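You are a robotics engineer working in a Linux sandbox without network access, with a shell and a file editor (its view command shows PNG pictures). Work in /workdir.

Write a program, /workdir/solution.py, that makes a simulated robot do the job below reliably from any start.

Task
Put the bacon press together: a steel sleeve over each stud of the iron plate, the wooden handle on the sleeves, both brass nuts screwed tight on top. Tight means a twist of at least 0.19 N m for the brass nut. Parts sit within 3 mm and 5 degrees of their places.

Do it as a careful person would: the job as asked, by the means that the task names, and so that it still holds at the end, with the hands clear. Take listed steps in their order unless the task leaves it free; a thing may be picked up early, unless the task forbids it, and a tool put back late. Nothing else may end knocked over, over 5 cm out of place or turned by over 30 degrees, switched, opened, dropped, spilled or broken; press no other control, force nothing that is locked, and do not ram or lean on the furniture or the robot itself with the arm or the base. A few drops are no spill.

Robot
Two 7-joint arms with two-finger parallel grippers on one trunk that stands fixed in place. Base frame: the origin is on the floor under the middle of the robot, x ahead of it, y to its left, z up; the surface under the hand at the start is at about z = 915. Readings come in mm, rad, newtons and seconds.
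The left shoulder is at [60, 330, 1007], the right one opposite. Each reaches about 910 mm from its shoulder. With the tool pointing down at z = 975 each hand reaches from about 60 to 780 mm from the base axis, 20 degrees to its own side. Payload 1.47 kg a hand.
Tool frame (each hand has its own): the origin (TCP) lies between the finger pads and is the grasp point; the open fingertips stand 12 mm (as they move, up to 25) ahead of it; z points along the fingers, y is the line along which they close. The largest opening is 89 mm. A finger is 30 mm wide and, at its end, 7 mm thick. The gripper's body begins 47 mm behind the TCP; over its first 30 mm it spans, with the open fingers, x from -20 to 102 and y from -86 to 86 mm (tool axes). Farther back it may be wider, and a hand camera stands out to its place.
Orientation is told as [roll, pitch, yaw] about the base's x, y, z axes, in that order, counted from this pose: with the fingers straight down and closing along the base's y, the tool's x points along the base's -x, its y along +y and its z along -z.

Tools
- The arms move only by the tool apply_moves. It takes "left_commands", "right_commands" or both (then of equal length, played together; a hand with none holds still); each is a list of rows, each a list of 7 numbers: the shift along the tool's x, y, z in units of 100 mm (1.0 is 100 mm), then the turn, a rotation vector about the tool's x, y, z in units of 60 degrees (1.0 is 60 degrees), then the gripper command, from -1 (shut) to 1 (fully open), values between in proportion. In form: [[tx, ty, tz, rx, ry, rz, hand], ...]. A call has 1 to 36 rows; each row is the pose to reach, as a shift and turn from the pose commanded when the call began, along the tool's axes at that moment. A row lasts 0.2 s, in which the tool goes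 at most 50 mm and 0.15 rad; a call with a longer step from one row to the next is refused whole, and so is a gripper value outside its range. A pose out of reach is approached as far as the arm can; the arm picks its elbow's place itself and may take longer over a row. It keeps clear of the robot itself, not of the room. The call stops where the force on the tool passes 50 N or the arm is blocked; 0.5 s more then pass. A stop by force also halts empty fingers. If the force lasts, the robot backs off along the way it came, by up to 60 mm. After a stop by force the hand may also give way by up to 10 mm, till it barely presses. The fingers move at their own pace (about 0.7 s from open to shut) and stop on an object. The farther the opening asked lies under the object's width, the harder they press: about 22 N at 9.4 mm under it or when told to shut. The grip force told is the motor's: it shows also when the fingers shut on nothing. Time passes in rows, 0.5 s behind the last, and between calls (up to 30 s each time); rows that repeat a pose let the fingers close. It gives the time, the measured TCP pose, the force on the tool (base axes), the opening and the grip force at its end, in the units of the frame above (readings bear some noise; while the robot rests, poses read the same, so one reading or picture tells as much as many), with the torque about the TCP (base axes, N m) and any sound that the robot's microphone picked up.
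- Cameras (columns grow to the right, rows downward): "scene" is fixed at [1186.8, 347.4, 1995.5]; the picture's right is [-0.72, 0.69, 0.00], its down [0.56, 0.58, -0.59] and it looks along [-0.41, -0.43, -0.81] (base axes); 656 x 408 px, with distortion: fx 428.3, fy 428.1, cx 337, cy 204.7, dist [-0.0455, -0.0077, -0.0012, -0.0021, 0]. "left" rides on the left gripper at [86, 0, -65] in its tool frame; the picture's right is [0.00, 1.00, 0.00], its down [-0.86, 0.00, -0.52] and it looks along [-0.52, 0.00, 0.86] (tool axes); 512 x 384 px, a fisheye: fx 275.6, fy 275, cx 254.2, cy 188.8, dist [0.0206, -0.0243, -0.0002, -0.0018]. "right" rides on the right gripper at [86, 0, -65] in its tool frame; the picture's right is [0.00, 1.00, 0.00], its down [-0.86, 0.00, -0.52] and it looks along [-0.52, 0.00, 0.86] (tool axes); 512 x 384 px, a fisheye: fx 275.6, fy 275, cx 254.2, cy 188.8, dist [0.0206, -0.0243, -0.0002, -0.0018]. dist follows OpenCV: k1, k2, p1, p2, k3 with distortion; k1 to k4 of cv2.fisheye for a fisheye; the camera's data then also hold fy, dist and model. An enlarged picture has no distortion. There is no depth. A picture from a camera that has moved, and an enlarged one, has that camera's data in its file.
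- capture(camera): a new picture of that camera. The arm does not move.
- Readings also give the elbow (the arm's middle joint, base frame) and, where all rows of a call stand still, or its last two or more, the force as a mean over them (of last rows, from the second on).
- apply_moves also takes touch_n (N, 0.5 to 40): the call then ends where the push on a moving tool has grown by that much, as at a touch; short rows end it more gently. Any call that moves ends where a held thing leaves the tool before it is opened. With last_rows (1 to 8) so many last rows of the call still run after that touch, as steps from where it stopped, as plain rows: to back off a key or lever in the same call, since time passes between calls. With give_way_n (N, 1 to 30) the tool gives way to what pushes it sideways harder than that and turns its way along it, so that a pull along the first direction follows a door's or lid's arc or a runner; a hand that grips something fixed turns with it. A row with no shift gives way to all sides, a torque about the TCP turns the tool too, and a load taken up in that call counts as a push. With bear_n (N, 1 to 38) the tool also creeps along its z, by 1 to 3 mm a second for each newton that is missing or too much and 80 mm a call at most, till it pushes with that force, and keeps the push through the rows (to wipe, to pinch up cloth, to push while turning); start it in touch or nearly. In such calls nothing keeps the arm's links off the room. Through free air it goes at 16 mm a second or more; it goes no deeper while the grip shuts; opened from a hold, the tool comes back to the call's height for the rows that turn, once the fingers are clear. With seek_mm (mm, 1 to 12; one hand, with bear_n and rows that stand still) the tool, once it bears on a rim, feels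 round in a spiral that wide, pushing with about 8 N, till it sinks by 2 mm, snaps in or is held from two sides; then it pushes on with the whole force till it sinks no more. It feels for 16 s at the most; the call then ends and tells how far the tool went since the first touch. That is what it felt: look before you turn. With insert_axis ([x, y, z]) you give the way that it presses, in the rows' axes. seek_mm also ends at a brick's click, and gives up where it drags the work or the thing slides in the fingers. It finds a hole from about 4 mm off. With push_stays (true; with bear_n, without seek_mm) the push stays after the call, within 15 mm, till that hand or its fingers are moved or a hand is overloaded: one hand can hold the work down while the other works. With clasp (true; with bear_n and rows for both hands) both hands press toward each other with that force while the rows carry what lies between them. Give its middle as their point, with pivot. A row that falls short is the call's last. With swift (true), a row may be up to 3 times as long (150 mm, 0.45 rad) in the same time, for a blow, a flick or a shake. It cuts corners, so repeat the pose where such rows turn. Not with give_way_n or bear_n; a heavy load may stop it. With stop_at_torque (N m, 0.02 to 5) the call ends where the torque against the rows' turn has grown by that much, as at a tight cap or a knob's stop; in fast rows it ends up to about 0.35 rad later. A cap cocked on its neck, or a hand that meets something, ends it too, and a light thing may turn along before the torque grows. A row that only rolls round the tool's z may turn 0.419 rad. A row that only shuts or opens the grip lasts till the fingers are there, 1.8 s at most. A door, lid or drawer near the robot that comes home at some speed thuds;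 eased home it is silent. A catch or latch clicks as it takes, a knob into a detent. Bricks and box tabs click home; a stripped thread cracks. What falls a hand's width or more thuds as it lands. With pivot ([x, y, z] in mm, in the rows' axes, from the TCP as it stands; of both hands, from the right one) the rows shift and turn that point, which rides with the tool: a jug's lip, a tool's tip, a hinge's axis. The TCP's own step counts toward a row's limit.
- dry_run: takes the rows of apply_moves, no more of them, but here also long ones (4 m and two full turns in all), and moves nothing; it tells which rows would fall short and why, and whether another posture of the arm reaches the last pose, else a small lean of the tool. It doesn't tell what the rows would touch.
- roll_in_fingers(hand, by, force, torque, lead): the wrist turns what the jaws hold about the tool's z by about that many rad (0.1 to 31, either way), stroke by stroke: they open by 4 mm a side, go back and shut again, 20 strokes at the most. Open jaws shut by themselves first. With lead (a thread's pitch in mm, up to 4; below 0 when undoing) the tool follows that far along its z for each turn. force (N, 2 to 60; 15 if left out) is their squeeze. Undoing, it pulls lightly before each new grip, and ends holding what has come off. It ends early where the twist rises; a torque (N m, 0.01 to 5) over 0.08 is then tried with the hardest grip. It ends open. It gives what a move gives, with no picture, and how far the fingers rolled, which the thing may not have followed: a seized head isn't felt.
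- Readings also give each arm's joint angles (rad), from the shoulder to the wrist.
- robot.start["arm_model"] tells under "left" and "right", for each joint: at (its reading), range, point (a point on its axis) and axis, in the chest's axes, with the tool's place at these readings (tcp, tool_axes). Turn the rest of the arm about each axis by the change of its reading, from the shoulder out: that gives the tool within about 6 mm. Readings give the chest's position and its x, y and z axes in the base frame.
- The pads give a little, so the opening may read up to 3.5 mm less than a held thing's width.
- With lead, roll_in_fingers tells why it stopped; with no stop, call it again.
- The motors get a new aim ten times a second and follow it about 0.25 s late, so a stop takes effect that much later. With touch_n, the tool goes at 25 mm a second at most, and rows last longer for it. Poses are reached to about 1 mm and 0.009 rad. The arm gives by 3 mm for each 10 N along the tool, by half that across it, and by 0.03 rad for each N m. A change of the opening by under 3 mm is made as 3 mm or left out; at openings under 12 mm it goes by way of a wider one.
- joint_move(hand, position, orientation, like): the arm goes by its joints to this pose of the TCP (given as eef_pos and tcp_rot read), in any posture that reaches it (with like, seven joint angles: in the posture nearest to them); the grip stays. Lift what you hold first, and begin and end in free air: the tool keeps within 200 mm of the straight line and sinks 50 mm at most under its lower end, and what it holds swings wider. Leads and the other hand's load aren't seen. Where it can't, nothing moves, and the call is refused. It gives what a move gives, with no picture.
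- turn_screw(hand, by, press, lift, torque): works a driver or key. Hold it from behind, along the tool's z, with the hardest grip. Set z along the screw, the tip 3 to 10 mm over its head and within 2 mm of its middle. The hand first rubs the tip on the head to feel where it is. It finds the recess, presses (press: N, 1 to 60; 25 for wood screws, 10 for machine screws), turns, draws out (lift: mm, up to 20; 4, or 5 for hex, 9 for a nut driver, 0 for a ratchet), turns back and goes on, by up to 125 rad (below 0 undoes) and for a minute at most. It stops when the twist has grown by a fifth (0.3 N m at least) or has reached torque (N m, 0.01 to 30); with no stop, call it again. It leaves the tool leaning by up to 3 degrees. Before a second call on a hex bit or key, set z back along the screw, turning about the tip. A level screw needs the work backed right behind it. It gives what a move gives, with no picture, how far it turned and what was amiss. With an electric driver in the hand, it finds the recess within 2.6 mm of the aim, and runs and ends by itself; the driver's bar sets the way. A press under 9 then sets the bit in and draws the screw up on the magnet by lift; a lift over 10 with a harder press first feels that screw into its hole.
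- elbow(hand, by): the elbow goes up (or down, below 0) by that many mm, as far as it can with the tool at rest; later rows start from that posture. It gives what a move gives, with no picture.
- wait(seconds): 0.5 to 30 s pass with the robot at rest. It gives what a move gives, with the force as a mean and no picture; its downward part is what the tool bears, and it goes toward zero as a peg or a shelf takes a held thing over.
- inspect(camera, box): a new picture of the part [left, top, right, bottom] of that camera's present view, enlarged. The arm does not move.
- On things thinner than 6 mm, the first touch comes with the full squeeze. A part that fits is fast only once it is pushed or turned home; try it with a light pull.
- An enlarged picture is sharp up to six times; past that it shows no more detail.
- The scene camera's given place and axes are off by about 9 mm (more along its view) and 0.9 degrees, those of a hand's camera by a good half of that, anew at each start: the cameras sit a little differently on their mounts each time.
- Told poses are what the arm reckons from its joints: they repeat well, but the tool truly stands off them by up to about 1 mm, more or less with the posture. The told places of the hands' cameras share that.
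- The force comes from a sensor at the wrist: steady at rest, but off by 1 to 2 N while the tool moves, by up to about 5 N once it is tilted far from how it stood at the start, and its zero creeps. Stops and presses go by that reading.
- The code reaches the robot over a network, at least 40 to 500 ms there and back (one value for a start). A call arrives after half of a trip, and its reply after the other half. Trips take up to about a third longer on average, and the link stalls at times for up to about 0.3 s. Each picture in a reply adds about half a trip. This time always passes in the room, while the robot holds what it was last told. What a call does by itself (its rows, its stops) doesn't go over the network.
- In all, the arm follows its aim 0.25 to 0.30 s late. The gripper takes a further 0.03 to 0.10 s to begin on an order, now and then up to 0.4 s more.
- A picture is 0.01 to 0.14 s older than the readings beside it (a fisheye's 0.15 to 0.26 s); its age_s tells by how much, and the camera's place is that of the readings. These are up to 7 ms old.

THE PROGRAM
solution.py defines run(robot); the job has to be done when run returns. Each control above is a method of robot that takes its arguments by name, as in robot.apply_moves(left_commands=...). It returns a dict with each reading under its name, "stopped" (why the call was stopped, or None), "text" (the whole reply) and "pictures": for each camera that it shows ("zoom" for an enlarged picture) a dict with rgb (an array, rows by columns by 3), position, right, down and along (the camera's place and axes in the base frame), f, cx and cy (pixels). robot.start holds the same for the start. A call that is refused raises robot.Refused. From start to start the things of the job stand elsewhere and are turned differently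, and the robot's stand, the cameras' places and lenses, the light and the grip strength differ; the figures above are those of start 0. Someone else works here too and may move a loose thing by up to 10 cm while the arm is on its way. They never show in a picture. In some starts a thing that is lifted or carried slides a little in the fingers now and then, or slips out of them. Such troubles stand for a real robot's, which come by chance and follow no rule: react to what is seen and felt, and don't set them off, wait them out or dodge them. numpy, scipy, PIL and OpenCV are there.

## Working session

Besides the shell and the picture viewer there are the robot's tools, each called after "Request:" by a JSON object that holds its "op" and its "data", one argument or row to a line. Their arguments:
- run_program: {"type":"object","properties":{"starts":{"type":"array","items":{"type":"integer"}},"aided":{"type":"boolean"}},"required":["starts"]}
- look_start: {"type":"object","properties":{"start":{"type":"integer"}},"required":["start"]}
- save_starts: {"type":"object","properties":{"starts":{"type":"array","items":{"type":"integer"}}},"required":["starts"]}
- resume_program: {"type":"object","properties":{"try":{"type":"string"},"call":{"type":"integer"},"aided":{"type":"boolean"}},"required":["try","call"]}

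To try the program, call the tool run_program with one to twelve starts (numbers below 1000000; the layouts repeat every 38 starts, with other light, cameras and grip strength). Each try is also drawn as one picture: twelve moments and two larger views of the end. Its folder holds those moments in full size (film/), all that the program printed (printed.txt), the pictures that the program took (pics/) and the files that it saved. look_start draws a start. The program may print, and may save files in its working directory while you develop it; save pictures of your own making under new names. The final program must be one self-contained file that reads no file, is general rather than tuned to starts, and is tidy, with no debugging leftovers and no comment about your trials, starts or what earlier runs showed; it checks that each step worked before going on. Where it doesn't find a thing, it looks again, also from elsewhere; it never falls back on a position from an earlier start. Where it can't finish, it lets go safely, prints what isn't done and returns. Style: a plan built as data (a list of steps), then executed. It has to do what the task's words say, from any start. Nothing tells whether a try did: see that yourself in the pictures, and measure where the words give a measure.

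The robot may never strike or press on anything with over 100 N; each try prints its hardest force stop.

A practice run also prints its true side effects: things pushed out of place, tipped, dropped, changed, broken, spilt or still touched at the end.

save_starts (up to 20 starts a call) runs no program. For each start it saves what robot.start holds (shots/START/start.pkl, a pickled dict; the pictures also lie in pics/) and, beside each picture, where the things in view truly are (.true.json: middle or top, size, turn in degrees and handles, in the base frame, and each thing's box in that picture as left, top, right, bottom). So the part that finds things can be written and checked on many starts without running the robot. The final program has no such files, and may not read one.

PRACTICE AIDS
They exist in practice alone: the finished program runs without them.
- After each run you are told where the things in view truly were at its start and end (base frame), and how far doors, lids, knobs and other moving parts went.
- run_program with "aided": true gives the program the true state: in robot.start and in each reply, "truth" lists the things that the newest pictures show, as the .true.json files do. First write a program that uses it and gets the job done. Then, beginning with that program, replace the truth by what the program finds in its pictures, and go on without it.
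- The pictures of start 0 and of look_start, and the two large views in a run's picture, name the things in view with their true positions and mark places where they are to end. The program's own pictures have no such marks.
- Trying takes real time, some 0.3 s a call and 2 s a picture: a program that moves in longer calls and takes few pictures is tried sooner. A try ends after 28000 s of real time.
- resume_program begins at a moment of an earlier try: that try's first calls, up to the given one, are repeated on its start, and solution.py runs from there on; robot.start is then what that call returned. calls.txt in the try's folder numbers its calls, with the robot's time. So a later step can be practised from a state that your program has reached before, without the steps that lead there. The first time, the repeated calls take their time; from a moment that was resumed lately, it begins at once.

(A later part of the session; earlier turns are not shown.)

View /tmp/a.png

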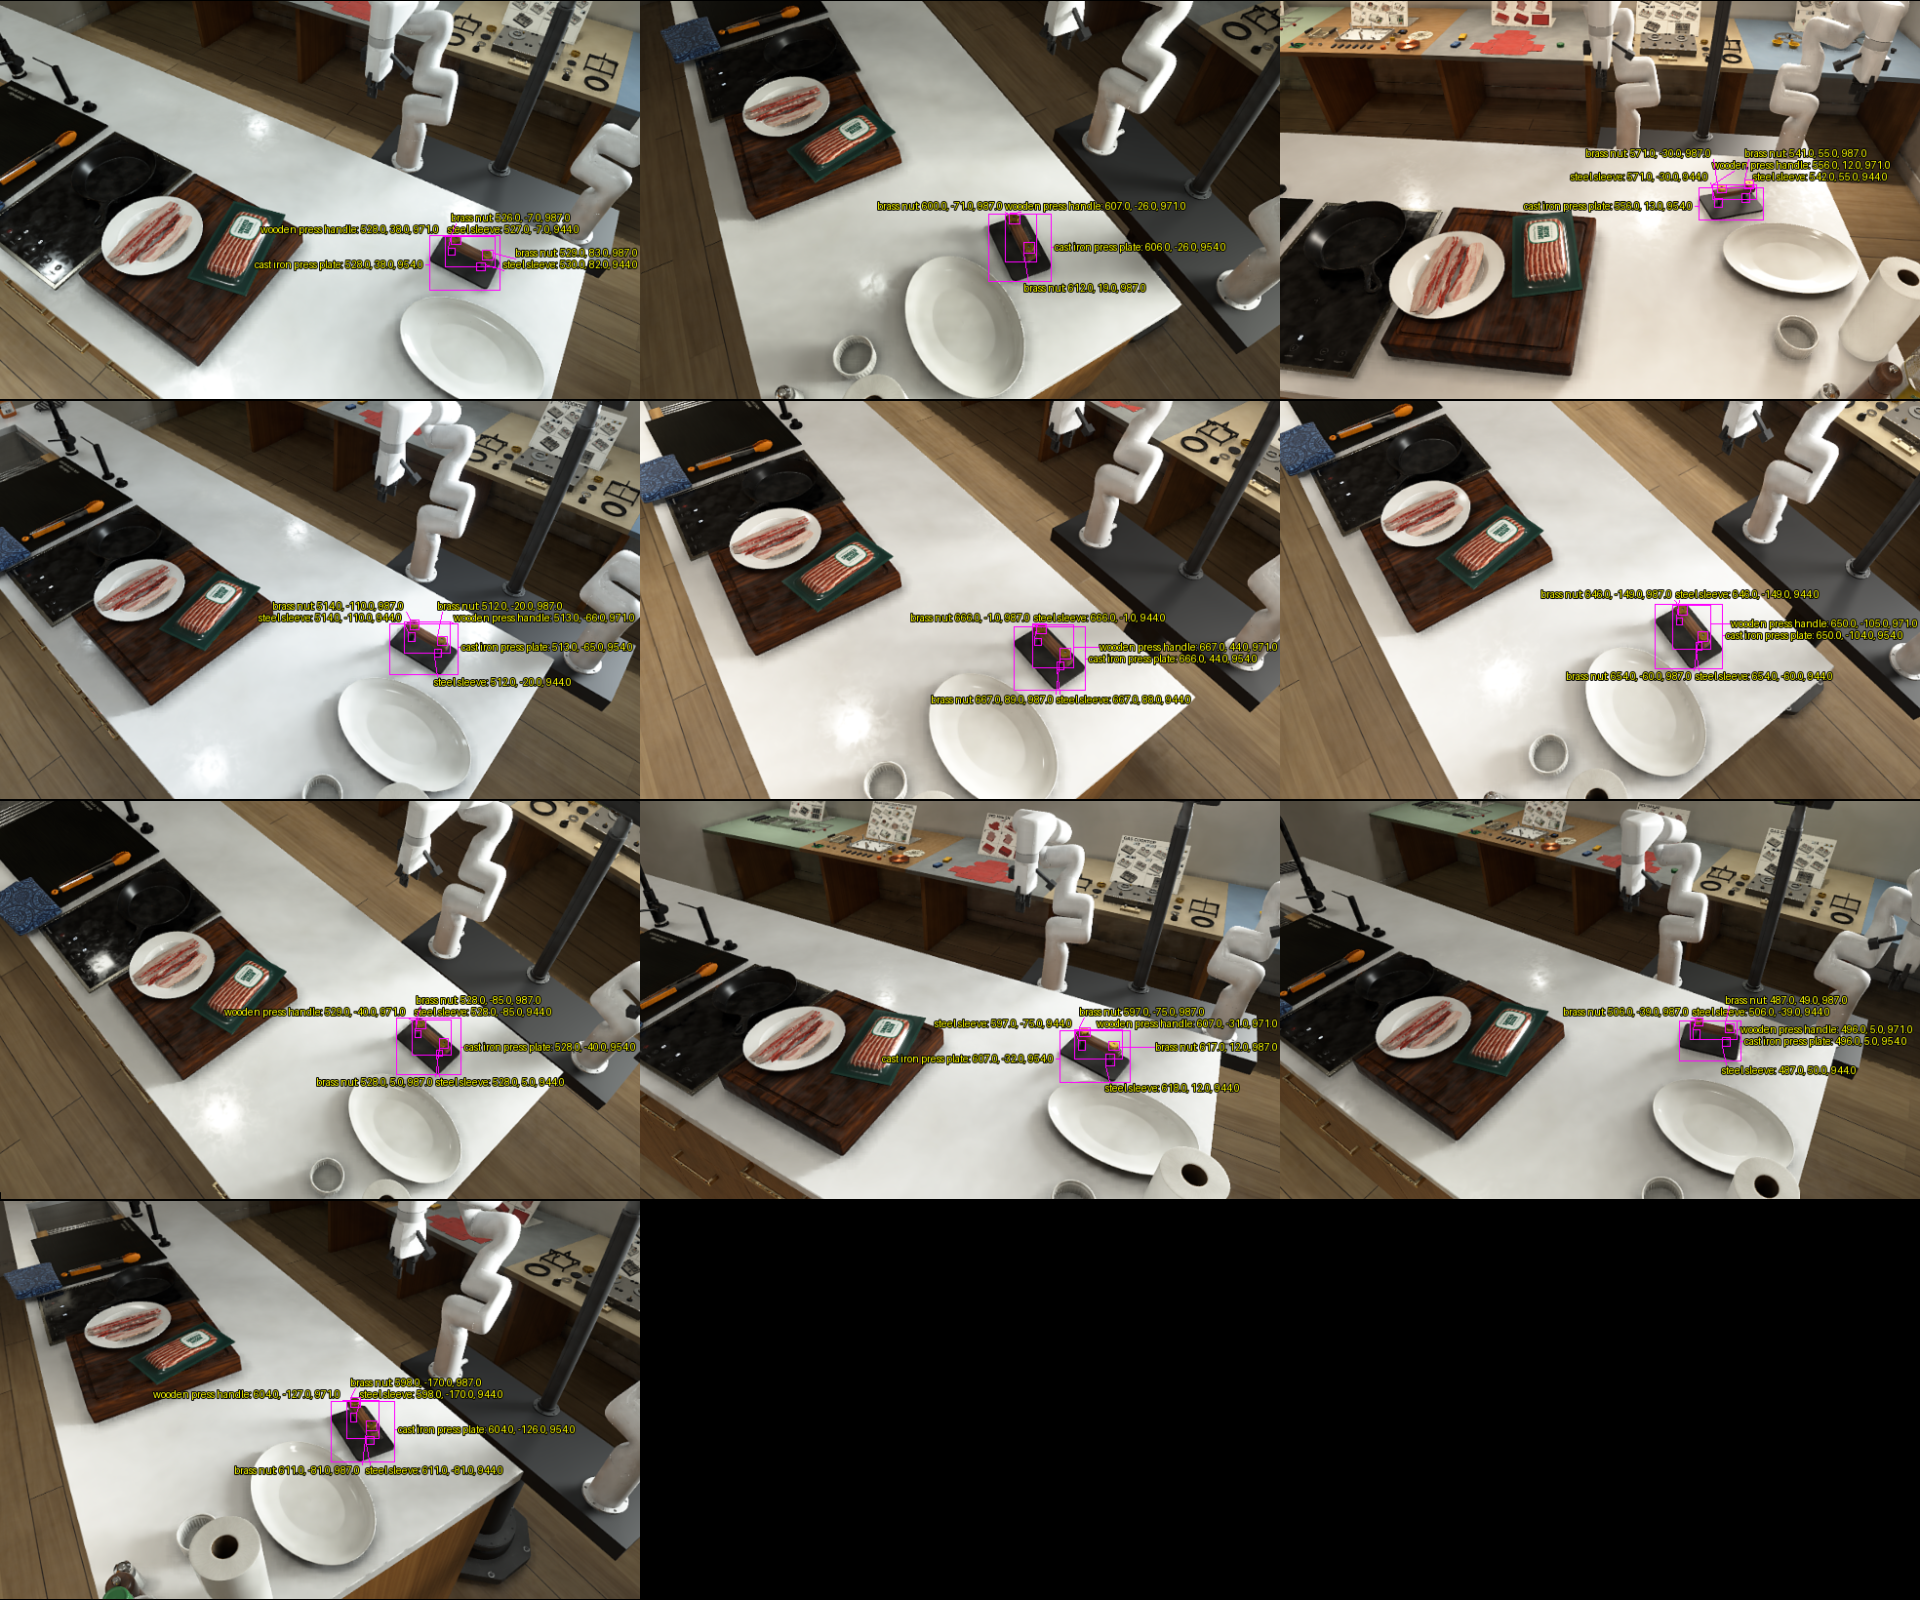

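View /workdir/start0/pics/000_scene.png

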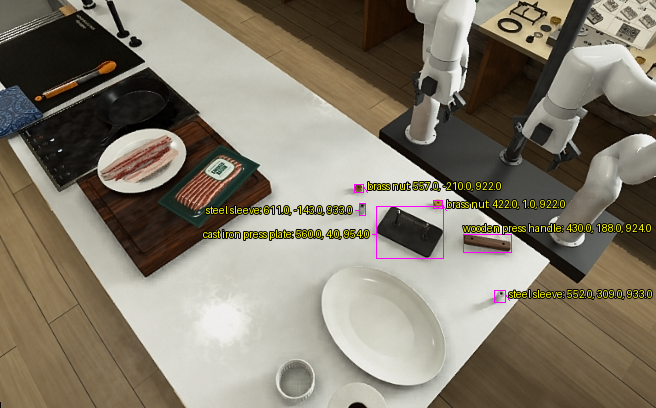

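```bash
cd /workdir && cmp solution.py dev/final_v38.py && echo same && wc -l solution.py && ls runs | tail -15 && ls runs/038_start28 runs/038_start28/pics | head -80
```

```text
same
1299 solution.py
035_start95
035_start97
035_start99
036_start83
037_start103
038_start28
038_start29
038_start30
038_start31
038_start32
038_start33
038_start34
038_start35
038_start36
038_start37
runs/038_start28:
calls.txt
film
film.png
pics
printed.txt
solution.py

runs/038_start28/pics:
000_left.json
000_left.png
000_right.json
000_right.png
000_scene.json
000_scene.png
009_left.json
009_left.png
010_zoom.json
010_zoom.png
011_zoom.json
011_zoom.png
012_zoom.json
012_zoom.png
014_zoom.json
014_zoom.png
015_zoom.json
015_zoom.png
018_zoom.json
018_zoom.png
020_zoom.json
020_zoom.png
023_zoom.json
023_zoom.png
025_zoom.json
025_zoom.png
028_zoom.json
028_zoom.png
030_zoom.json
030_zoom.png
032_zoom.json
032_zoom.png
036_zoom.json
036_zoom.png
046_right.json
046_right.png
047_zoom.json
047_zoom.png
048_zoom.json
048_zoom.png
049_zoom.json
049_zoom.png
050_zoom.json
050_zoom.png
052_zoom.json
052_zoom.png
053_zoom.json
053_zoom.png
055_zoom.json
055_zoom.png
058_zoom.json
058_zoom.png
060_zoom.json
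060_zoom.png
062_zoom.json
062_zoom.png
065_zoom.json
065_zoom.png
067_zoom.json
067_zoom.png
070_zoom.json
070_zoom.png
072_zoom.json
072_zoom.png
074_zoom.json
074_zoom.png
083_left.json
083_left.png
084_zoom.json
084_zoom.png
085_zoom.json
```

```bash
cd /workdir && for k in 28 29 30 31 32 33 34 35 36 37; do echo "== $k"; cat runs/038_start$k/printed.txt | head -30; done; sed -n 195,240p runs/038_start28/calls.txt | cut -c1-220
```

```text
== 28
The press is assembled and both nuts are tight.
== 29
The press is assembled and both nuts are tight.
== 30
put the second nut on: the nut slipped out of the right hand
The press is assembled and both nuts are tight.
== 31
The press is assembled and both nuts are tight.
== 32
put the second nut on: the nut slipped out of the right hand
The press is assembled and both nuts are tight.
== 33
The press is assembled and both nuts are tight.
== 34
put the first nut on: the fingers did not close on the nut
The press is assembled and both nuts are tight.
== 35
put a sleeve over the first stud: the sleeve slipped out of the left hand
put a sleeve over the second stud: the sleeve slipped out of the right hand
The press is assembled and both nuts are tight.
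== 36
The press is assembled and both nuts are tight.
== 37
The press is assembled and both nuts are tight.
195 415.0 s inspect
196 416.2 s apply_moves
197 418.8 s apply_moves
198 421.3 s joint_move
199 423.6 s apply_moves
200 425.8 s apply_moves
201 426.7 s joint_move
202 429.4 s apply_moves
203 429.5 s inspect
204 431.6 s apply_moves
205 434.3 s apply_moves
206 435.3 s apply_moves
207 475.7 s roll_in_fingers
208 475.9 s inspect
209 477.1 s apply_moves
210 478.2 s apply_moves
211 479.2 s apply_moves
212 528.3 s roll_in_fingers
213 528.4 s inspect
214 529.6 s apply_moves
215 578.4 s roll_in_fingers
216 578.5 s inspect
217 579.8 s apply_moves
218 637.9 s roll_in_fingers
219 639.7 s apply_moves
220 641.2 s apply_moves
221 643.6 s apply_moves
222 643.8 s inspect
223 645.9 s apply_moves
224 647.8 s joint_move
225 650.0 s apply_moves
226 652.3 s apply_moves
227 653.1 s joint_move
228 655.6 s apply_moves
229 655.7 s inspect
230 657.9 s apply_moves
231 660.5 s apply_moves
232 661.6 s apply_moves
233 662.6 s apply_moves
234 663.7 s apply_moves
235 704.8 s roll_in_fingers
236 704.9 s inspect
237 706.2 s apply_moves
238 755.3 s roll_in_fingers
239 755.4 s inspect
240 757.2 s apply_moves
```

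```bash
cd /workdir && sed -n 1,330p solution.py
```

```text
"""Put the bacon press together: a sleeve on each stud, the handle on the sleeves, both nuts tight.

Lengths are in mm and angles in degrees unless a name or a robot call says otherwise.
"""
from dataclasses import dataclass, replace
from itertools import product

import cv2
import numpy as np
from scipy.optimize import least_squares, minimize
from scipy.spatial.distance import cdist
from scipy.spatial.transform import Rotation

UP = np.array([0.0, 0.0, 1.0])
DOWN = np.diag([-1.0, 1.0, -1.0])
COUNTER = 915.0
STUD_TIP = COUNTER + 77.0
STUD_OFFSET = 45.0
HANDLE_TOP = COUNTER + 65.0
CLEAR = STUD_TIP + 14.0
FINGERTIP = 25.5
SPARE = 18.0
THREAD_PITCH = 1.0
ELBOW_UP = [0.4, -0.3, 0.0, 1.8, 0.0, 1.7, -1.2]
FAINT, SURE = 0.6, 0.8


class Mishap(Exception):
    """A step did not turn out as meant and may be tried again."""


# Geometry

def unit(vector):
    return vector / np.linalg.norm(vector)


def turn(vector):
    return Rotation.from_rotvec(vector).as_matrix()


def yawed(degrees):
    return turn(UP * np.radians(degrees))


def wrap(degrees):
    return (degrees + 180.0) % 360.0 - 180.0


def bearing(vector):
    return np.degrees(np.arctan2(vector[1], vector[0]))


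def elevation(vector):
    return np.degrees(np.arctan2(vector[2], np.hypot(vector[0], vector[1])))


def apart(a, b):
    return np.hypot(a[0] - b[0], a[1] - b[1])


def posed(roll, pitch, yaw=0.0):
    return Rotation.from_euler("xyz", [roll, pitch, yaw], degrees=True).as_matrix()


def tool_axes(heading, lean=0.0):
    """Tool axes for a heading about the vertical and a lean that lifts the camera's side."""
    return posed(0.0, lean, heading) @ DOWN


# Outlines: rows of a point and a tangent, about a thing's middle, for an eye at a given place

def ring(radius, centre, count, start=0.0, sweep=360.0):
    angle = np.radians(start + sweep * (np.arange(count) + 0.5) / count)
    out = np.c_[np.cos(angle), np.sin(angle), 0 * angle]
    return np.c_[centre + radius * out, np.cross(UP, out)]


def line(first, last, count):
    return np.c_[np.linspace(first, last, count), np.tile(unit(np.subtract(last, first)), (count, 1))]


def flanks(radius, top, bottom, eye, count):
    side = yawed(bearing(eye))[:, 1] * radius
    return np.vstack([line(s + UP * top, s + UP * bottom, count) for s in (side, -side)])


def slab(length, width, height, corner, fillet, eye):
    """Silhouette of a block with round corners and edges."""
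    x, y, pieces = length / 2 - corner, width / 2 - corner, []
    for quarter, (a, b) in enumerate([(1, 1), (-1, 1), (-1, -1), (1, -1)]):
        pieces.append(ring(corner, (a * x, b * y, 0), 4, 90.0 * quarter, 90.0))
    for s in (1, -1):
        pieces.append(line([s * x, s * width / 2, 0], [-s * x, s * width / 2, 0], 18))
        pieces.append(line([s * length / 2, -s * y, 0], [s * length / 2, s * y, 0], int(18 * y / x) + 2))
    points, tangents = np.hsplit(np.vstack(pieces), 2)
    out = np.cross(tangents, UP)
    slant = np.arctan2(((eye - points) * out).sum(1), eye[2])[:, None]
    drop = np.sign(slant) * (height / 2 - fillet) + fillet * np.sin(slant)
    return np.c_[points + out * fillet * (np.cos(slant) - 1) - UP * drop, tangents]


def two_faced(outline):
    """The outline of a thing whose underside is like its top."""
    mirror = np.array([1.0, 1.0, -1.0])
    return lambda eye: outline(eye) if eye[2] >= 0.0 else outline(eye * mirror) * np.tile(mirror, 2)


@two_faced
def sleeve_outline(eye):
    rise, near = elevation(eye - UP * 18.0), bearing(eye)
    count = 20 if rise > 25.0 else 8
    pieces = [ring(8.62, UP * 18.0, 2 * count, near - 80.0, 360.0 if rise > 2.0 else 160.0)]
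    if rise > 12.0:
        pieces += [ring(4.12, UP * 18.0, count), ring(3.33, UP * 17.35, count)]
    if rise < 75.0:
        pieces += [flanks(9.0, 16.0, -16.0, eye, 10), ring(9.0, UP * -17.5, 14, near - 80.0, 160.0)]
    return np.vstack(pieces)


def nut_outline(eye):
    """A knurled disc with a hub beneath it."""
    rise, near = elevation(eye), bearing(eye)
    if rise > 25.0:
        return np.vstack([ring(11.93, UP * 7.5, 44), ring(3.39, UP * 7.5, 26)])
    if rise < -25.0:
        return np.vstack([ring(11.93, UP * -2.5, 32, near - 125.0, 250.0), ring(7.0, UP * -7.5, 36),
                          ring(3.32, UP * -6.9, 14)])
    sweep = 160.0 if abs(rise) < 10.0 else 360.0
    return np.vstack([ring(11.93, UP * 7.5, 24, near - 80.0, sweep if rise > 0.0 else 160.0),
                      ring(11.93, UP * -2.5, 18, near - 80.0, 160.0), flanks(12.8, 6.0, -1.0, eye, 6),
                      ring(7.0, UP * -7.5, 16, near - 80.0, sweep if rise < 0.0 else 160.0),
                      flanks(7.0, -5.0, -7.0, eye, 3)])


@two_faced
def handle_outline(eye):
    if abs(eye[1]) > 2.0 * eye[2]:
        side = posed(-90.0 * np.sign(eye[1]), 0.0)
        return (slab(135.4, 18.0, 28.3, 2.2, 8.9, eye @ side).reshape(-1, 3) @ side.T).reshape(-1, 6)
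    holes = [ring(3.55, (s * STUD_OFFSET, 0, 9.0), 26) for s in (1, -1)]
    return np.vstack(holes + [slab(135.4, 28.3, 18.0, 8.9, 2.2, eye)])


def plate_outline(eye):
    return slab(177.0, 111.0, 8.0, 13.7, 3.0, eye)


def stud_outline(eye):
    return np.vstack([ring(1.96, 0 * UP, 24), flanks(3.04, -2.0, -11.0, eye, 8),
                      ring(3.04, UP * -1.5, 12, bearing(eye) + 90.0, 180.0),
                      ring(3.04, UP * -11.65, 12, bearing(eye) - 90.0, 180.0)])


# Things

def turned(*levels):
    """Points on a round body, from its radius at some heights."""
    return np.vstack([ring(radius, UP * height, 24, 7.5)[:, :3] for radius, height in levels])


def block(*sizes):
    spans = [np.linspace(-size / 2, size / 2, int(size / 9) + 2) for size in sizes]
    return np.stack(np.meshgrid(*spans), -1).reshape(-1, 3)


class Kind:
    """A sort of thing.

    Its seat is the height of its middle on the studs, its bite how much of it the fingers take. Guises and falls
    are the rolls and pitches in which it may lie after a slip: those that look much like upright, and the others.
    """

    def __init__(self, name, outline, shape, count=1, seat=0.0, bite=0.0, guises=(), falls=()):
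        self.name, self.outline, self.shape, self.count = name, outline, shape, count
        self.seat, self.bite, self.guises, self.falls = seat, bite, guises, falls
        self.length, self.width, self.height = np.ptp(shape, axis=0)
        self.round = self.length < self.width + 1.0


PLATE = Kind("plate", plate_outline, block(177.0, 111.0, 8.0))
STUD = Kind("stud", stud_outline, block(6.0, 6.0, 24.0))
SLEEVE = Kind("sleeve", sleeve_outline, turned(*[(9.0, height) for height in np.linspace(-18.0, 18.0, 7)]),
              count=2, seat=COUNTER + 29.0, bite=20.0, falls=[(0, 90), (0, 67), (0, -67)])
HANDLE = Kind("handle", handle_outline, block(135.4, 28.0, 18.0),
              count=1, seat=COUNTER + 56.0, bite=15.5, guises=[(0, 7), (0, -7)], falls=[(90, 0), (20, 0), (-20, 0)])
NUT = Kind("nut", nut_outline, turned((7.0, -7.5), (13.0, -2.5), (13.0, 2.5), (13.0, 7.5), (3.0, 7.5)),
           count=2, seat=COUNTER + 78.0, bite=12.5, guises=[(180, 0)], falls=[(0, 90), (0, -90), (0, 43), (0, -43)])
PARTS = (HANDLE, NUT, SLEEVE)


@dataclass(frozen=True, eq=False)
class Thing:
    """A thing's middle and axes (z along its hole), and how well a picture bore out its outline.

    The score is the mean over the whole outline, the support the mean over its weaker half.
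    """
    kind: Kind
    centre: np.ndarray
    axes: np.ndarray
    score: float = 0.0
    support: float = 0.0

    @property
    def upright(self):
        return self.axes[2, 2] > 0.999

    @property
    def plumb(self):
        """Whether it looks the same however it is turned about the vertical."""
        return self.kind.round and abs(self.axes[2, 2]) > 0.999

    @property
    def depth(self):
        """How far its underside lies below its middle."""
        return -(self.kind.shape @ self.axes[2]).min()

    @property
    def foot(self):
        cloud = self.cloud()
        return cloud[cloud[:, 2] < cloud[:, 2].min() + 0.5].mean(0)

    @property
    def credible(self):
        """Whether it shows all round; a fallen part has to show better, since any corner looks like half of one."""
        return self.score > SURE and self.support > (0.3 if self.upright or self.plumb else 0.5)

    @property
    def merit(self):
        """A rank among rival fits, which favours the usual stance and allows for the faint hub of an upturned nut."""
        return self.support + 0.3 * self.score + (0.15 if self.upright else 0.4 * self.plumb)

    def at(self, height):
        return replace(self, centre=np.r_[self.centre[:2], height])

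    def cloud(self):
        return self.centre + self.kind.shape @ self.axes.T


# Seeing

def sample(image, pixels):
    pixels = pixels.astype(np.float32)
    return cv2.remap(image, pixels[..., 0], pixels[..., 1], cv2.INTER_LINEAR)


def shift(direction, span):
    """A freedom for View.fit: a twist that moves an outline by about 1 mm, and how far to search."""
    return np.r_[direction, 0.0, 0.0, 0.0], span


def spin(thing, axis, degrees):
    radius = 0.8 * np.linalg.norm(np.cross(thing.cloud() - thing.centre, axis), axis=1).max()
    return np.r_[0.0, 0.0, 0.0, axis / radius], np.radians(degrees) * radius


def level(thing, span, degrees=0.0):
    """Freedoms of a thing that rests on a level surface."""
    shifts = [shift([1.0, 0.0, 0.0], span), shift([0.0, 1.0, 0.0], span)]
    return shifts if thing.plumb else shifts + [spin(thing, UP, degrees)]


class View:
    """A picture together with the corrected place of its camera."""

    def __init__(self, picture, fix):
        self.lens, self.rgb, self.slopes = picture, picture["rgb"], {}
        self.correct(fix)

    def correct(self, fix):
        told = np.array([self.lens[key] for key in ("right", "down", "along")]).T
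        self.place, self.axes = self.lens["position"] + told @ fix[:3], told @ turn(fix[3:])
        return self

    def project(self, points):
        return pixels_of((points - self.place) @ self.axes, self.lens)

    def scale(self, point):
        return self.lens["f"] / np.linalg.norm(point - self.place)

    def nearer(self, thing, rise):
        """The freedom along the line of sight, by so much height either way."""
        way = (self.place - thing.centre) / max(thing.kind.length, thing.kind.height)
        return shift(way, rise / abs(way[2]))

    def slid_to(self, thing, height):
        """The thing, moved along the line of sight until its middle is at a height."""
        sight = thing.centre + UP * thing.depth / 2 - self.place
        return replace(thing, centre=thing.centre + sight * (height - thing.centre[2]) / sight[2])

    def hides(self, points, point):
        """Whether any of some points lies on the line of sight through a point."""
        offsets, sight = points - self.place, unit(point - self.place)
        return (np.linalg.norm(offsets - np.outer(offsets @ sight, sight), axis=1) < 7.0).any()

    def edges(self, blur):
        """Structure tensor of the picture at a blur in pixels, and the level of its grain."""
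        if blur not in self.slopes:
            image = cv2.GaussianBlur(np.log(self.rgb.astype(np.float32) + 20.0), (0, 0), blur)
            gx, gy = cv2.Sobel(image, -1, 1, 0), cv2.Sobel(image, -1, 0, 1)
            tensor = np.dstack([(gx * gx).sum(2), (gx * gy).sum(2), (gy * gy).sum(2)])
            grain = np.sqrt(np.median(tensor[..., 0] + tensor[..., 2]))
            self.slopes[blur] = tensor, 1.5 * grain + 0.03 / blur
        return self.slopes[blur]

    def agreement(self, points, tangents, blur):
        """How well the picture's edges run along a line at each of its points (0: not at all)."""
        tensor, grain = self.edges(blur)
        pixels = self.project(points)
        way = self.project(points + 0.05 * tangents) - pixels
        x, y = np.moveaxis(way / (np.linalg.norm(way, axis=-1, keepdims=True) + 1e-9), -1, 0)
        xx, xy, yy = np.moveaxis(sample(tensor, pixels), -1, 0)
        along = np.maximum(xx * x * x + 2 * xy * x * y + yy * y * y, 0.0)
        across = np.maximum(xx + yy - along, 0.0)
        return np.log((np.sqrt(across) + grain) / (np.sqrt(along) + grain))

    def fit(self, thing, freedoms, coarse, starts=10):
        """The thing, moved within its freedoms to where its outline best lies on the picture's edges.

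        The search is refined from so many of the best places on a grid; with none, from where the thing is.
        """
        outline = thing.kind.outline((self.place - thing.centre) @ thing.axes)
        points, tangents = outline[:, :3] @ thing.axes.T, outline[:, 3:] @ thing.axes.T
        twists, spans = (np.array(column) for column in zip(*freedoms))
        scale = self.scale(thing.centre)

        def scores(amounts, blur):
            moves = np.atleast_2d(amounts) @ twists
            back = turn(-moves[:, 3:])
            return self.agreement(thing.centre + moves[:, None, :3] + points @ back, tangents @ back, blur)
```

```bash
cd /workdir && sed -n 330,700p solution.py
```

```text
            return self.agreement(thing.centre + moves[:, None, :3] + points @ back, tangents @ back, blur)

        def cost(amounts, blur):
            return np.maximum(np.abs(amounts) - spans - step, 0.0).sum() - scores(amounts, blur).mean()

        def refined(amounts, blurs):
            for blur in blurs:
                simplex = amounts + np.vstack([0 * amounts, np.eye(len(amounts)) * blur / scale])
                options = dict(initial_simplex=simplex, xatol=0.03, fatol=2e-3)
                amounts = minimize(cost, amounts, args=(blur,), method="Nelder-Mead", options=options).x
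            return amounts

        step = max(coarse, 1.0 / scale)
        blurs = sorted({round(max(scale * mm, 1.0), 1) for mm in (0.7 * coarse, 0.3 * coarse, 0.1)}, reverse=True)
        grid = np.meshgrid(*[step * np.arange(-count, count + 1) for count in spans // step * bool(starts)])
        grid = np.stack(grid, -1).reshape(-1, len(spans))
        batches = np.array_split(grid, len(grid) // 1000 + 1)
        order = np.argsort(np.concatenate([-scores(batch, blurs[0]).mean(1) for batch in batches]))
        ends = [refined(grid[index], blurs[-2:] if rank else blurs) for rank, index in enumerate(order[:starts or 1])]
        best = min(ends, key=lambda amounts: cost(amounts, blurs[-1]))
        move, ranked = best @ twists, np.sort(scores(best, blurs[-1])[0])
        return Thing(thing.kind, thing.centre + move[:3], turn(move[3:]) @ thing.axes,
                     ranked.mean(), ranked[:len(ranked) // 2].mean())

    def recognise(self, guess, floors, span, coarse):
        """The best fit of a part near the line of sight to a guess, on a floor between two heights."""
        def depth(thing):
            return [self.nearer(thing, np.ptp(floors) / 2)] if np.ptp(floors) else []

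        def resting(axes, coarse, starts):
            thing = replace(guess, axes=axes)
            thing = self.slid_to(thing, np.mean(floors) + thing.depth)
            return self.fit(thing, level(thing, span, 7.0) + depth(thing), coarse, starts if np.ptp(floors) else 1)

        def leaning(thing):
            for _ in range(2):
                tips = [spin(thing, axis, 25.0) for axis in thing.axes.T[:2 if kind.round else 3]]
                thing = self.fit(thing, level(thing, 8.0)[:2] + depth(thing) + tips, coarse, 0)
            return thing

        def levelled(thing):
            thing = replace(thing, axes=yawed(bearing(thing.axes[:, 0])))
            return self.fit(thing, level(thing, 4.0, 2.0) + depth(thing), coarse, 0)

        kind, yaw = guess.kind, bearing(guess.axes[:, 0])
        stances = [yawed(yaw)] + [posed(*guise, yaw) for guise in kind.guises] + ([] if guess.upright else [guess.axes])
        fits = [resting(axes, coarse, 10) for axes in stances]
        if max(thing.support for thing in fits) < SURE:
            falls = kind.falls if np.ptp(floors) else kind.falls[:1]
            headings = np.arange(0.0, 180.0, 15.0) if kind.round else [yaw]
            fits += [resting(posed(*fall, heading), 1.5 * coarse, 2) for fall, heading in product(falls, headings)]
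        fits.sort(key=lambda thing: -thing.merit)
        if np.ptp(floors) and fits[0].support < 1.2:
            leaners = [leaning(thing) for thing in fits[:3]]
            fits += [levelled(thing) for thing in leaners if thing.axes[2, 2] > 0.98]
            best = max(thing.merit for thing in fits)
            fits += [thing for thing in leaners if thing.merit > best + 0.2 and not thing.upright]
        return max(fits, key=lambda thing: thing.merit)


def pixels_of(local, lens):
    flat, depth = local[..., :2], local[..., 2:]
    if lens.get("model") == "fisheye":
        off = np.linalg.norm(flat, axis=-1, keepdims=True) + 1e-9
        angle = np.minimum(np.arctan2(off, depth), 1.35)
        flat = flat / off * angle * np.polyval(np.r_[lens["dist"][::-1], 1.0], angle ** 2)
    else:
        flat = flat / np.maximum(depth, 1.0)
    return flat * [lens["f"], lens.get("fy", lens["f"])] + [lens["cx"], lens["cy"]]


def bundle(sightings, guess):
    """A camera's offset on its mount, the place of a point of known height that it saw, and each view's miss."""
    def misses(values):
        point = guess + values[6:]
        return np.ravel([(view.correct(values[:6]).project(point) - pixel) / view.scale(point)
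                         for view, pixel in sightings])

    def residuals(values):
        return np.r_[misses(values) / 0.2, values / [4.0, 4.0, 8.0, 0.007, 0.007, 0.007, 30.0, 30.0, 0.5]]

    values = least_squares(residuals, np.zeros(9), x_scale=[1, 1, 1, 0.01, 0.01, 0.01, 1, 1, 1]).x
    return values[:6], guess + values[6:], misses(values)


class Chart:
    """The counter from above, drawn from one picture, with the places where a part may lie."""
    PITCH = 2.0
    GROUND = np.stack(np.broadcast_arrays(np.arange(160.0, 900.0, PITCH)[:, None],
                                          np.arange(-600.0, 600.0, PITCH), COUNTER + 10.0), -1)

    def __init__(self, view, seen):
        colour = np.log(sample(view.rgb, view.project(self.GROUND)).astype(np.float32) + 8.0)
        light = colour.mean(2)
        low, high = np.percentile(light[seen], [70, 92])
        colour -= np.median(colour[seen & (light >= low) & (light <= high)], axis=0)
        self.light = colour.mean(2)
        red, green, blue = np.moveaxis(colour, -1, 0)
        yellow = (green - blue > 0.56) & (red - green < 0.62 * (green - blue))
        self.masks = {NUT: seen & yellow, HANDLE: seen & (red - blue > 0.36) & ~yellow,
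                      PLATE: seen & (self.light < -0.9) & (red - blue < 0.3)}
        white = self.mainland(self.shrunk(seen & (self.light > -0.55) & (red - blue < 0.25), 8.0))
        hull = np.zeros(seen.shape, np.uint8)
        if white.any():
            cv2.fillConvexPoly(hull, cv2.convexHull(cv2.findNonZero(white.astype(np.uint8))), 1)
        near = np.linalg.norm(self.GROUND[..., :2] - view.place[:2], axis=-1) < 420.0
        self.searched = self.shrunk(seen, 8.0) & near & ~self.shrunk(hull == 0, 25.0)
        self.counter = ~self.shrunk(hull == 0, 8.0)
        even = np.hypot(*np.gradient(cv2.GaussianBlur(self.light, (0, 0), 1.0))) < 0.035
        self.bare = self.mainland(self.shrunk(white & near & even, 4.0))

    @staticmethod
    def mainland(mask):
        """A region without its islands."""
        labels = cv2.connectedComponents(mask.astype(np.uint8))[1]
        areas = np.bincount(labels[mask], minlength=1)
        return (areas > 0.5 * areas.max())[labels]

    @classmethod
    def margin(cls, mask):
        """How far each cell lies inside a region."""
        return cv2.distanceTransform(mask.astype(np.uint8), cv2.DIST_L2, 5) * cls.PITCH

    @classmethod
    def shrunk(cls, mask, distance):
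        return cls.margin(mask) > distance

    def on_counter(self, thing):
        return (apart(self.GROUND[self.counter].T, thing.centre) < self.PITCH).any()

    def peaks(self, response, least, radius):
        """Cells where a response peaks, strongest first."""
        size = 2 * int(radius / self.PITCH) + 1
        top = response >= cv2.dilate(response, np.ones((size, size)))
        kept = []
        for cell in sorted(map(tuple, np.argwhere(top & self.searched & (response > least))), key=response.item)[::-1]:
            if all(apart(cell, other) * self.PITCH > radius for other in kept):
                kept.append(cell)
        return kept

    def patches(self, kind):
        """Guesses for a kind of thing from its colour and size."""
        reach = int((kind.length / 2 + 30.0) / self.PITCH)
        offsets = np.moveaxis(np.mgrid[-reach:reach + 1, -reach:reach + 1], 0, -1) * self.PITCH
        yaws, responses = [0.0] if kind.round else np.arange(0.0, 180.0, 6.0), []
        for yaw in yaws:
            beyond = (np.abs(offsets @ yawed(yaw)[:2, :2]) - [kind.length / 2, kind.width / 2]).max(-1)
            inside, around = beyond < -2.0, (beyond > 6.0) & (beyond < 16.0)
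            kernel = (inside / inside.sum() - 1.5 * around / around.sum()).astype(np.float32)
            responses.append(cv2.filter2D(self.masks[kind].astype(np.float32), -1, kernel))
        best = np.argmax(responses, axis=0)
        cells = self.peaks(np.max(responses, axis=0), 0.2 if kind.round else 0.4, kind.length * 0.8)
        return [Thing(kind, self.GROUND[cell], yawed(yaws[best[cell]])) for cell in cells[:kind.count + 2]]

    def specks(self):
        """Guesses for a sleeve, which has no colour of its own: small things, also right beside large ones."""
        corners = np.sqrt(np.abs(cv2.cornerMinEigenVal(cv2.GaussianBlur(self.light, (0, 0), 0.8), 7)))
        large = self.shrunk(np.any(list(self.masks.values()), axis=0), 9.0)
        beside = self.shrunk(~large, 22.0) & ~self.shrunk(~large, 36.0)
        cells = self.peaks(corners, 0.012, 18.0)[:26] + self.peaks(corners * beside, 0.006, 18.0)[:10]
        return [Thing(SLEEVE, self.GROUND[cell], np.eye(3)) for cell in cells]


# Moving

class Hand:
    """One arm with its gripper and camera."""

    def __init__(self, robot, side):
        self.robot, self.side = robot, side
        self.sign = 1.0 if side == "left" else -1.0
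        self.shoulder = np.array([60.0, 330.0 * self.sign, 1007.0])
        self.home = np.array([250.0, 420.0 * self.sign, 1170.0])
        self.perch = np.array([390.0, 190.0 * self.sign, 1170.0])
        self.grip, self.held, self.span = 1.0, None, 0.0
        self.fix, self.bias = np.zeros(6), np.zeros(3)
        self.read(robot.start)
        self.lens = robot.start["pictures"][side]
        told = View(self.lens, self.fix)
        self.mount, self.mount_axes = (told.place - self.tcp) @ self.axes, self.axes.T @ told.axes

    def read(self, reply):
        self.tcp = reply[self.side + "_eef_pos"] + self.bias
        self.axes = Rotation.from_euler("xyz", reply[self.side + "_tcp_rot"]).as_matrix() @ DOWN
        self.width = reply[self.side + "_grip_width"]
        self.wrist = np.degrees(reply[self.side + "_joint angles"][6])
        return reply

    def align(self, stands):
        """Split the camera's told offsets from the TCP into its place on the hand and a bias of the readings."""
        factors = np.vstack([np.c_[axes, np.eye(3)[:, :2]] for axes, _ in stands])
        solved = np.linalg.lstsq(factors, np.concatenate([offset for _, offset in stands]), rcond=None)[0]
        self.mount, self.bias = solved[:3], np.r_[solved[3:], 0.0]

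    @property
    def heading(self):
        return bearing(self.axes[:, 1]) - 90.0

    def azimuth(self, point):
        return bearing(point - self.shoulder)

    def wrist_at(self, tcp, axes):
        """About where the last joint would stand in a pose."""
        return self.sign * wrap(bearing(axes[:, 1]) + 90.0 - self.azimuth(tcp))

    def to_wrist(self, tcp, axes):
        return tcp - 247.0 * axes[:, 2] - self.shoulder

    def slack(self, tcp, axes):
        """How much farther the arm could stretch in a pose; below 0 the pose is out of reach."""
        to_wrist = self.to_wrist(tcp, axes)
        along = to_wrist @ axes[:, 2]
        return 648.8 - np.hypot(along, np.linalg.norm(to_wrist - along * axes[:, 2]) - 76.0)

    def strain(self, poses):
        """A cost for a set of poses that grows near the arm's limits."""
        slack = min(self.slack(*pose) for pose in poses)
        wrist = max(abs(self.wrist_at(*pose)) for pose in poses)
        if slack < 2.0 or wrist > 148.0 or min(np.linalg.norm(self.to_wrist(*pose)) for pose in poses) < 260.0:
            return np.inf
        return max(0.0, 35.0 - slack) / 12.0 + (wrist / 130.0) ** 4

    def drawn_in(self, tcp, axes):
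        """The nearest place toward the shoulder that is within easy reach."""
        inward = yawed(self.azimuth(tcp))[:, 0] * -5.0
        for _ in range(80):
            if self.slack(tcp, axes) > 6.0:
                break
            tcp = tcp + inward
        return tcp

    def rows(self, rows, **options):
        commands = [[float(value) for value in (*row, self.grip)] for row in rows]
        reply = self.read(self.robot.apply_moves(**{self.side + "_commands": commands}, **options))
        if self.held and self.width < self.span - 6.0:
            name, self.held = self.held.kind.name, None
            raise Mishap(f"the {name} slipped out of the {self.side} hand")
        return reply["stopped"]

    def move(self, tcp, axes=None, opening=None, step=40.0, rest=1, **options):
        """Go straight to a pose; tells why the move was stopped, if it was."""
        if opening is not None:
            self.grip = np.clip(opening / 44.5 - 1.0, -1.0, 1.0)
        way = (tcp - self.tcp) @ self.axes
        swing = np.zeros(3) if axes is None else Rotation.from_matrix(self.axes.T @ axes).as_rotvec()
        count = int(np.clip(np.ceil(max(np.linalg.norm(way) / step, np.linalg.norm(swing) / 0.13)), 1, 36 - rest))
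        last = np.r_[way / 100.0, swing / np.radians(60.0)]
        return self.rows([last * min(row / count, 1.0) for row in range(1, count + rest + 1)], **options)

    def go(self, tcp, axes, **options):
        """Go through free air to a pose, turning the way that the wrist allows."""
        wrist = self.wrist + wrap(self.wrist_at(self.tcp, self.axes) - self.wrist)
        swing = self.sign * (self.wrist_at(tcp, axes) - wrist) + wrap(self.azimuth(tcp) - self.azimuth(self.tcp))
        legs = int(abs(swing) // 140.0) + 1
        for left in range(legs, 1, -1):
            if self.move(self.tcp + (tcp - self.tcp) / left, yawed(swing / legs) @ self.axes, rest=0, **options):
                raise Mishap(f"the {self.side} arm was stopped on its way")
        for _ in range(2):
            if self.move(tcp, axes, **options):
                raise Mishap(f"the {self.side} arm was stopped on its way")
            if np.linalg.norm(self.tcp - tcp) < 4.0 and np.abs(self.axes - axes).max() < 0.04:
                return
        raise Mishap(f"the {self.side} arm fell short of a pose")

    def settle(self, tcp, axes):
        """Go to a pose nearby and take out what is left of the arm's error."""
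        self.go(tcp, axes, step=15.0)
        for _ in range(3):
            if apart(self.tcp, tcp) < 0.45 and np.abs(self.axes - axes).max() < 0.006:
                break
            self.move(tcp, axes)

    def set_opening(self, opening):
        self.move(self.tcp, opening=opening, rest=4)

    def backed_off(self, tcp, axes):
        """The place behind a pose, along the tool, where the fingers pass over the studs."""
        lowest = tcp[2] + FINGERTIP * axes[2, 2] - 15.0 * abs(axes[2, 0])
        return tcp + axes[:, 2] * min(0.0, (CLEAR + 4.0 - lowest) / axes[2, 2])

    def withdraw(self):
        """Go straight up until the fingers pass over the studs."""
        rise = self.backed_off(self.tcp, self.axes)[2] - self.tcp[2]
        if rise > 2.0:
            self.move(self.drawn_in(self.tcp + UP * rise, self.axes), step=10.0)

    def get_ready(self):
        """Rise to the perch and bring the elbow up, so that every joint has room for the next reach."""
        self.withdraw()
        if self.move(self.perch, tool_axes(self.heading)) or self.tcp[2] < CLEAR + 80.0:
            raise Mishap(f"the {self.side} arm cannot rise")
        self.read(self.robot.joint_move(hand=self.side, position=self.perch.tolist(),
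                                        orientation=[0.0, 0.0, self.sign * np.pi / 2], like=ELBOW_UP))

    def park(self):
        if np.linalg.norm(self.tcp - self.home) > 10.0:
            self.get_ready()
            self.go(self.home, self.axes)

    def view_of(self, picture):
        """The view in a picture of this hand's camera, which also tells best where the hand has come to rest."""
        told = View(picture, np.zeros(6))
        self.axes = told.axes @ self.mount_axes.T
        self.tcp = told.place - self.axes @ self.mount
        return told.correct(self.fix)

    def capture(self):
        return self.view_of(self.robot.capture(camera=self.side)["pictures"][self.side])

    def camera(self):
        place, axes = self.tcp + self.axes @ self.mount, self.axes @ self.mount_axes
        return place + axes @ self.fix[:3], axes @ turn(self.fix[3:])

    def look(self, thing, margin):
        """An enlarged picture of a thing and a margin round it."""
        place, axes = self.camera()
        pixels = pixels_of((thing.cloud() - place) @ axes, self.lens)
        size = np.array(self.lens["rgb"].shape[1::-1]) - 1
        half = np.ptp(pixels, axis=0).max() / 2 + margin * self.lens["f"] / np.linalg.norm(thing.centre - place)
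        half = int(np.clip(half, 36, size.min() // 2))
        middle = np.clip((pixels.min(0) + pixels.max(0)) / 2, half, size - half).astype(int)
        reply = self.robot.inspect(camera=self.side, box=[int(edge) for edge in (*(middle - half), *(middle + half))])
        return self.view_of(reply["pictures"]["zoom"])

    def sees(self, points):
        """Which points are in the camera's picture and not behind the shut fingers."""
        place, axes = self.camera()
        middle = np.array(self.lens["rgb"].shape[1::-1]) / 2
        off = pixels_of((points - place) @ axes, self.lens) - middle
        framed = (np.abs(off) < middle - 4.0).all(-1) & (np.linalg.norm(off, axis=-1) < self.lens["f"])
        eye, sight = (place - self.tcp) @ self.axes, (points - place) @ self.axes
        share = (17.0 - eye[0]) / np.minimum(sight[..., 0], -1e-6)
        y, z = eye[1] + share * sight[..., 1], eye[2] + share * sight[..., 2]
        hidden = (share < 1.0) & (z < 29.0) & (np.abs(y) < np.interp(z, [-36, -14, 12, 14], [90, 24, 20, 11]))
        return framed & ~hidden

    def screened(self, part, grip, obstacles):
        """Whether something would stand between the camera and a part just before a grip."""
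        eye = self.backed_off(grip.tcp, grip.axes) + grip.axes @ self.mount
        return cdist(np.linspace(part.centre, eye, 40), obstacles).min() < 7.0

    def take(self, thing):
        self.held = replace(thing, centre=(thing.centre - self.tcp) @ self.axes, axes=self.axes.T @ thing.axes)
        self.span = self.width + 1.0

    def load(self):
        """The held part in the base frame."""
        return replace(self.held, centre=self.tcp + self.axes @ self.held.centre, axes=self.axes @ self.held.axes)

    def raise_load(self):
        self.move(self.tcp + carried(self.load()).centre - self.load().centre, step=10.0)

    def release(self):
        self.held = None
        self.set_opening(self.span + SPARE)
        self.withdraw()

    def rolling_pose(self, nut, heading):
        """Fingertips round a nut and just above the handle, tipped outward no more than the arm's reach needs."""
        for tip in np.radians(np.arange(7.0)):
            axes = turn(-tip * yawed(self.azimuth(nut.centre))[:, 1]) @ tool_axes(heading)
            tcp = nut.at(HANDLE_TOP + 5.0 + 27.0 * tip).centre - FINGERTIP * axes[:, 2]
            if self.slack(tcp, axes) > 8.0:
                break
        return tcp, axes

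    def roll(self, nut, angle, twist):
        """Roll a nut in the fingers by up to so many rad; tells whether the wrist felt the twist in N m."""
        self.settle(*self.rolling_pose(nut, self.heading))
        reply = self.read(self.robot.roll_in_fingers(hand=self.side, by=angle, lead=THREAD_PITCH, torque=twist))
        return "torque asked" in (reply["stopped"] or "")
```

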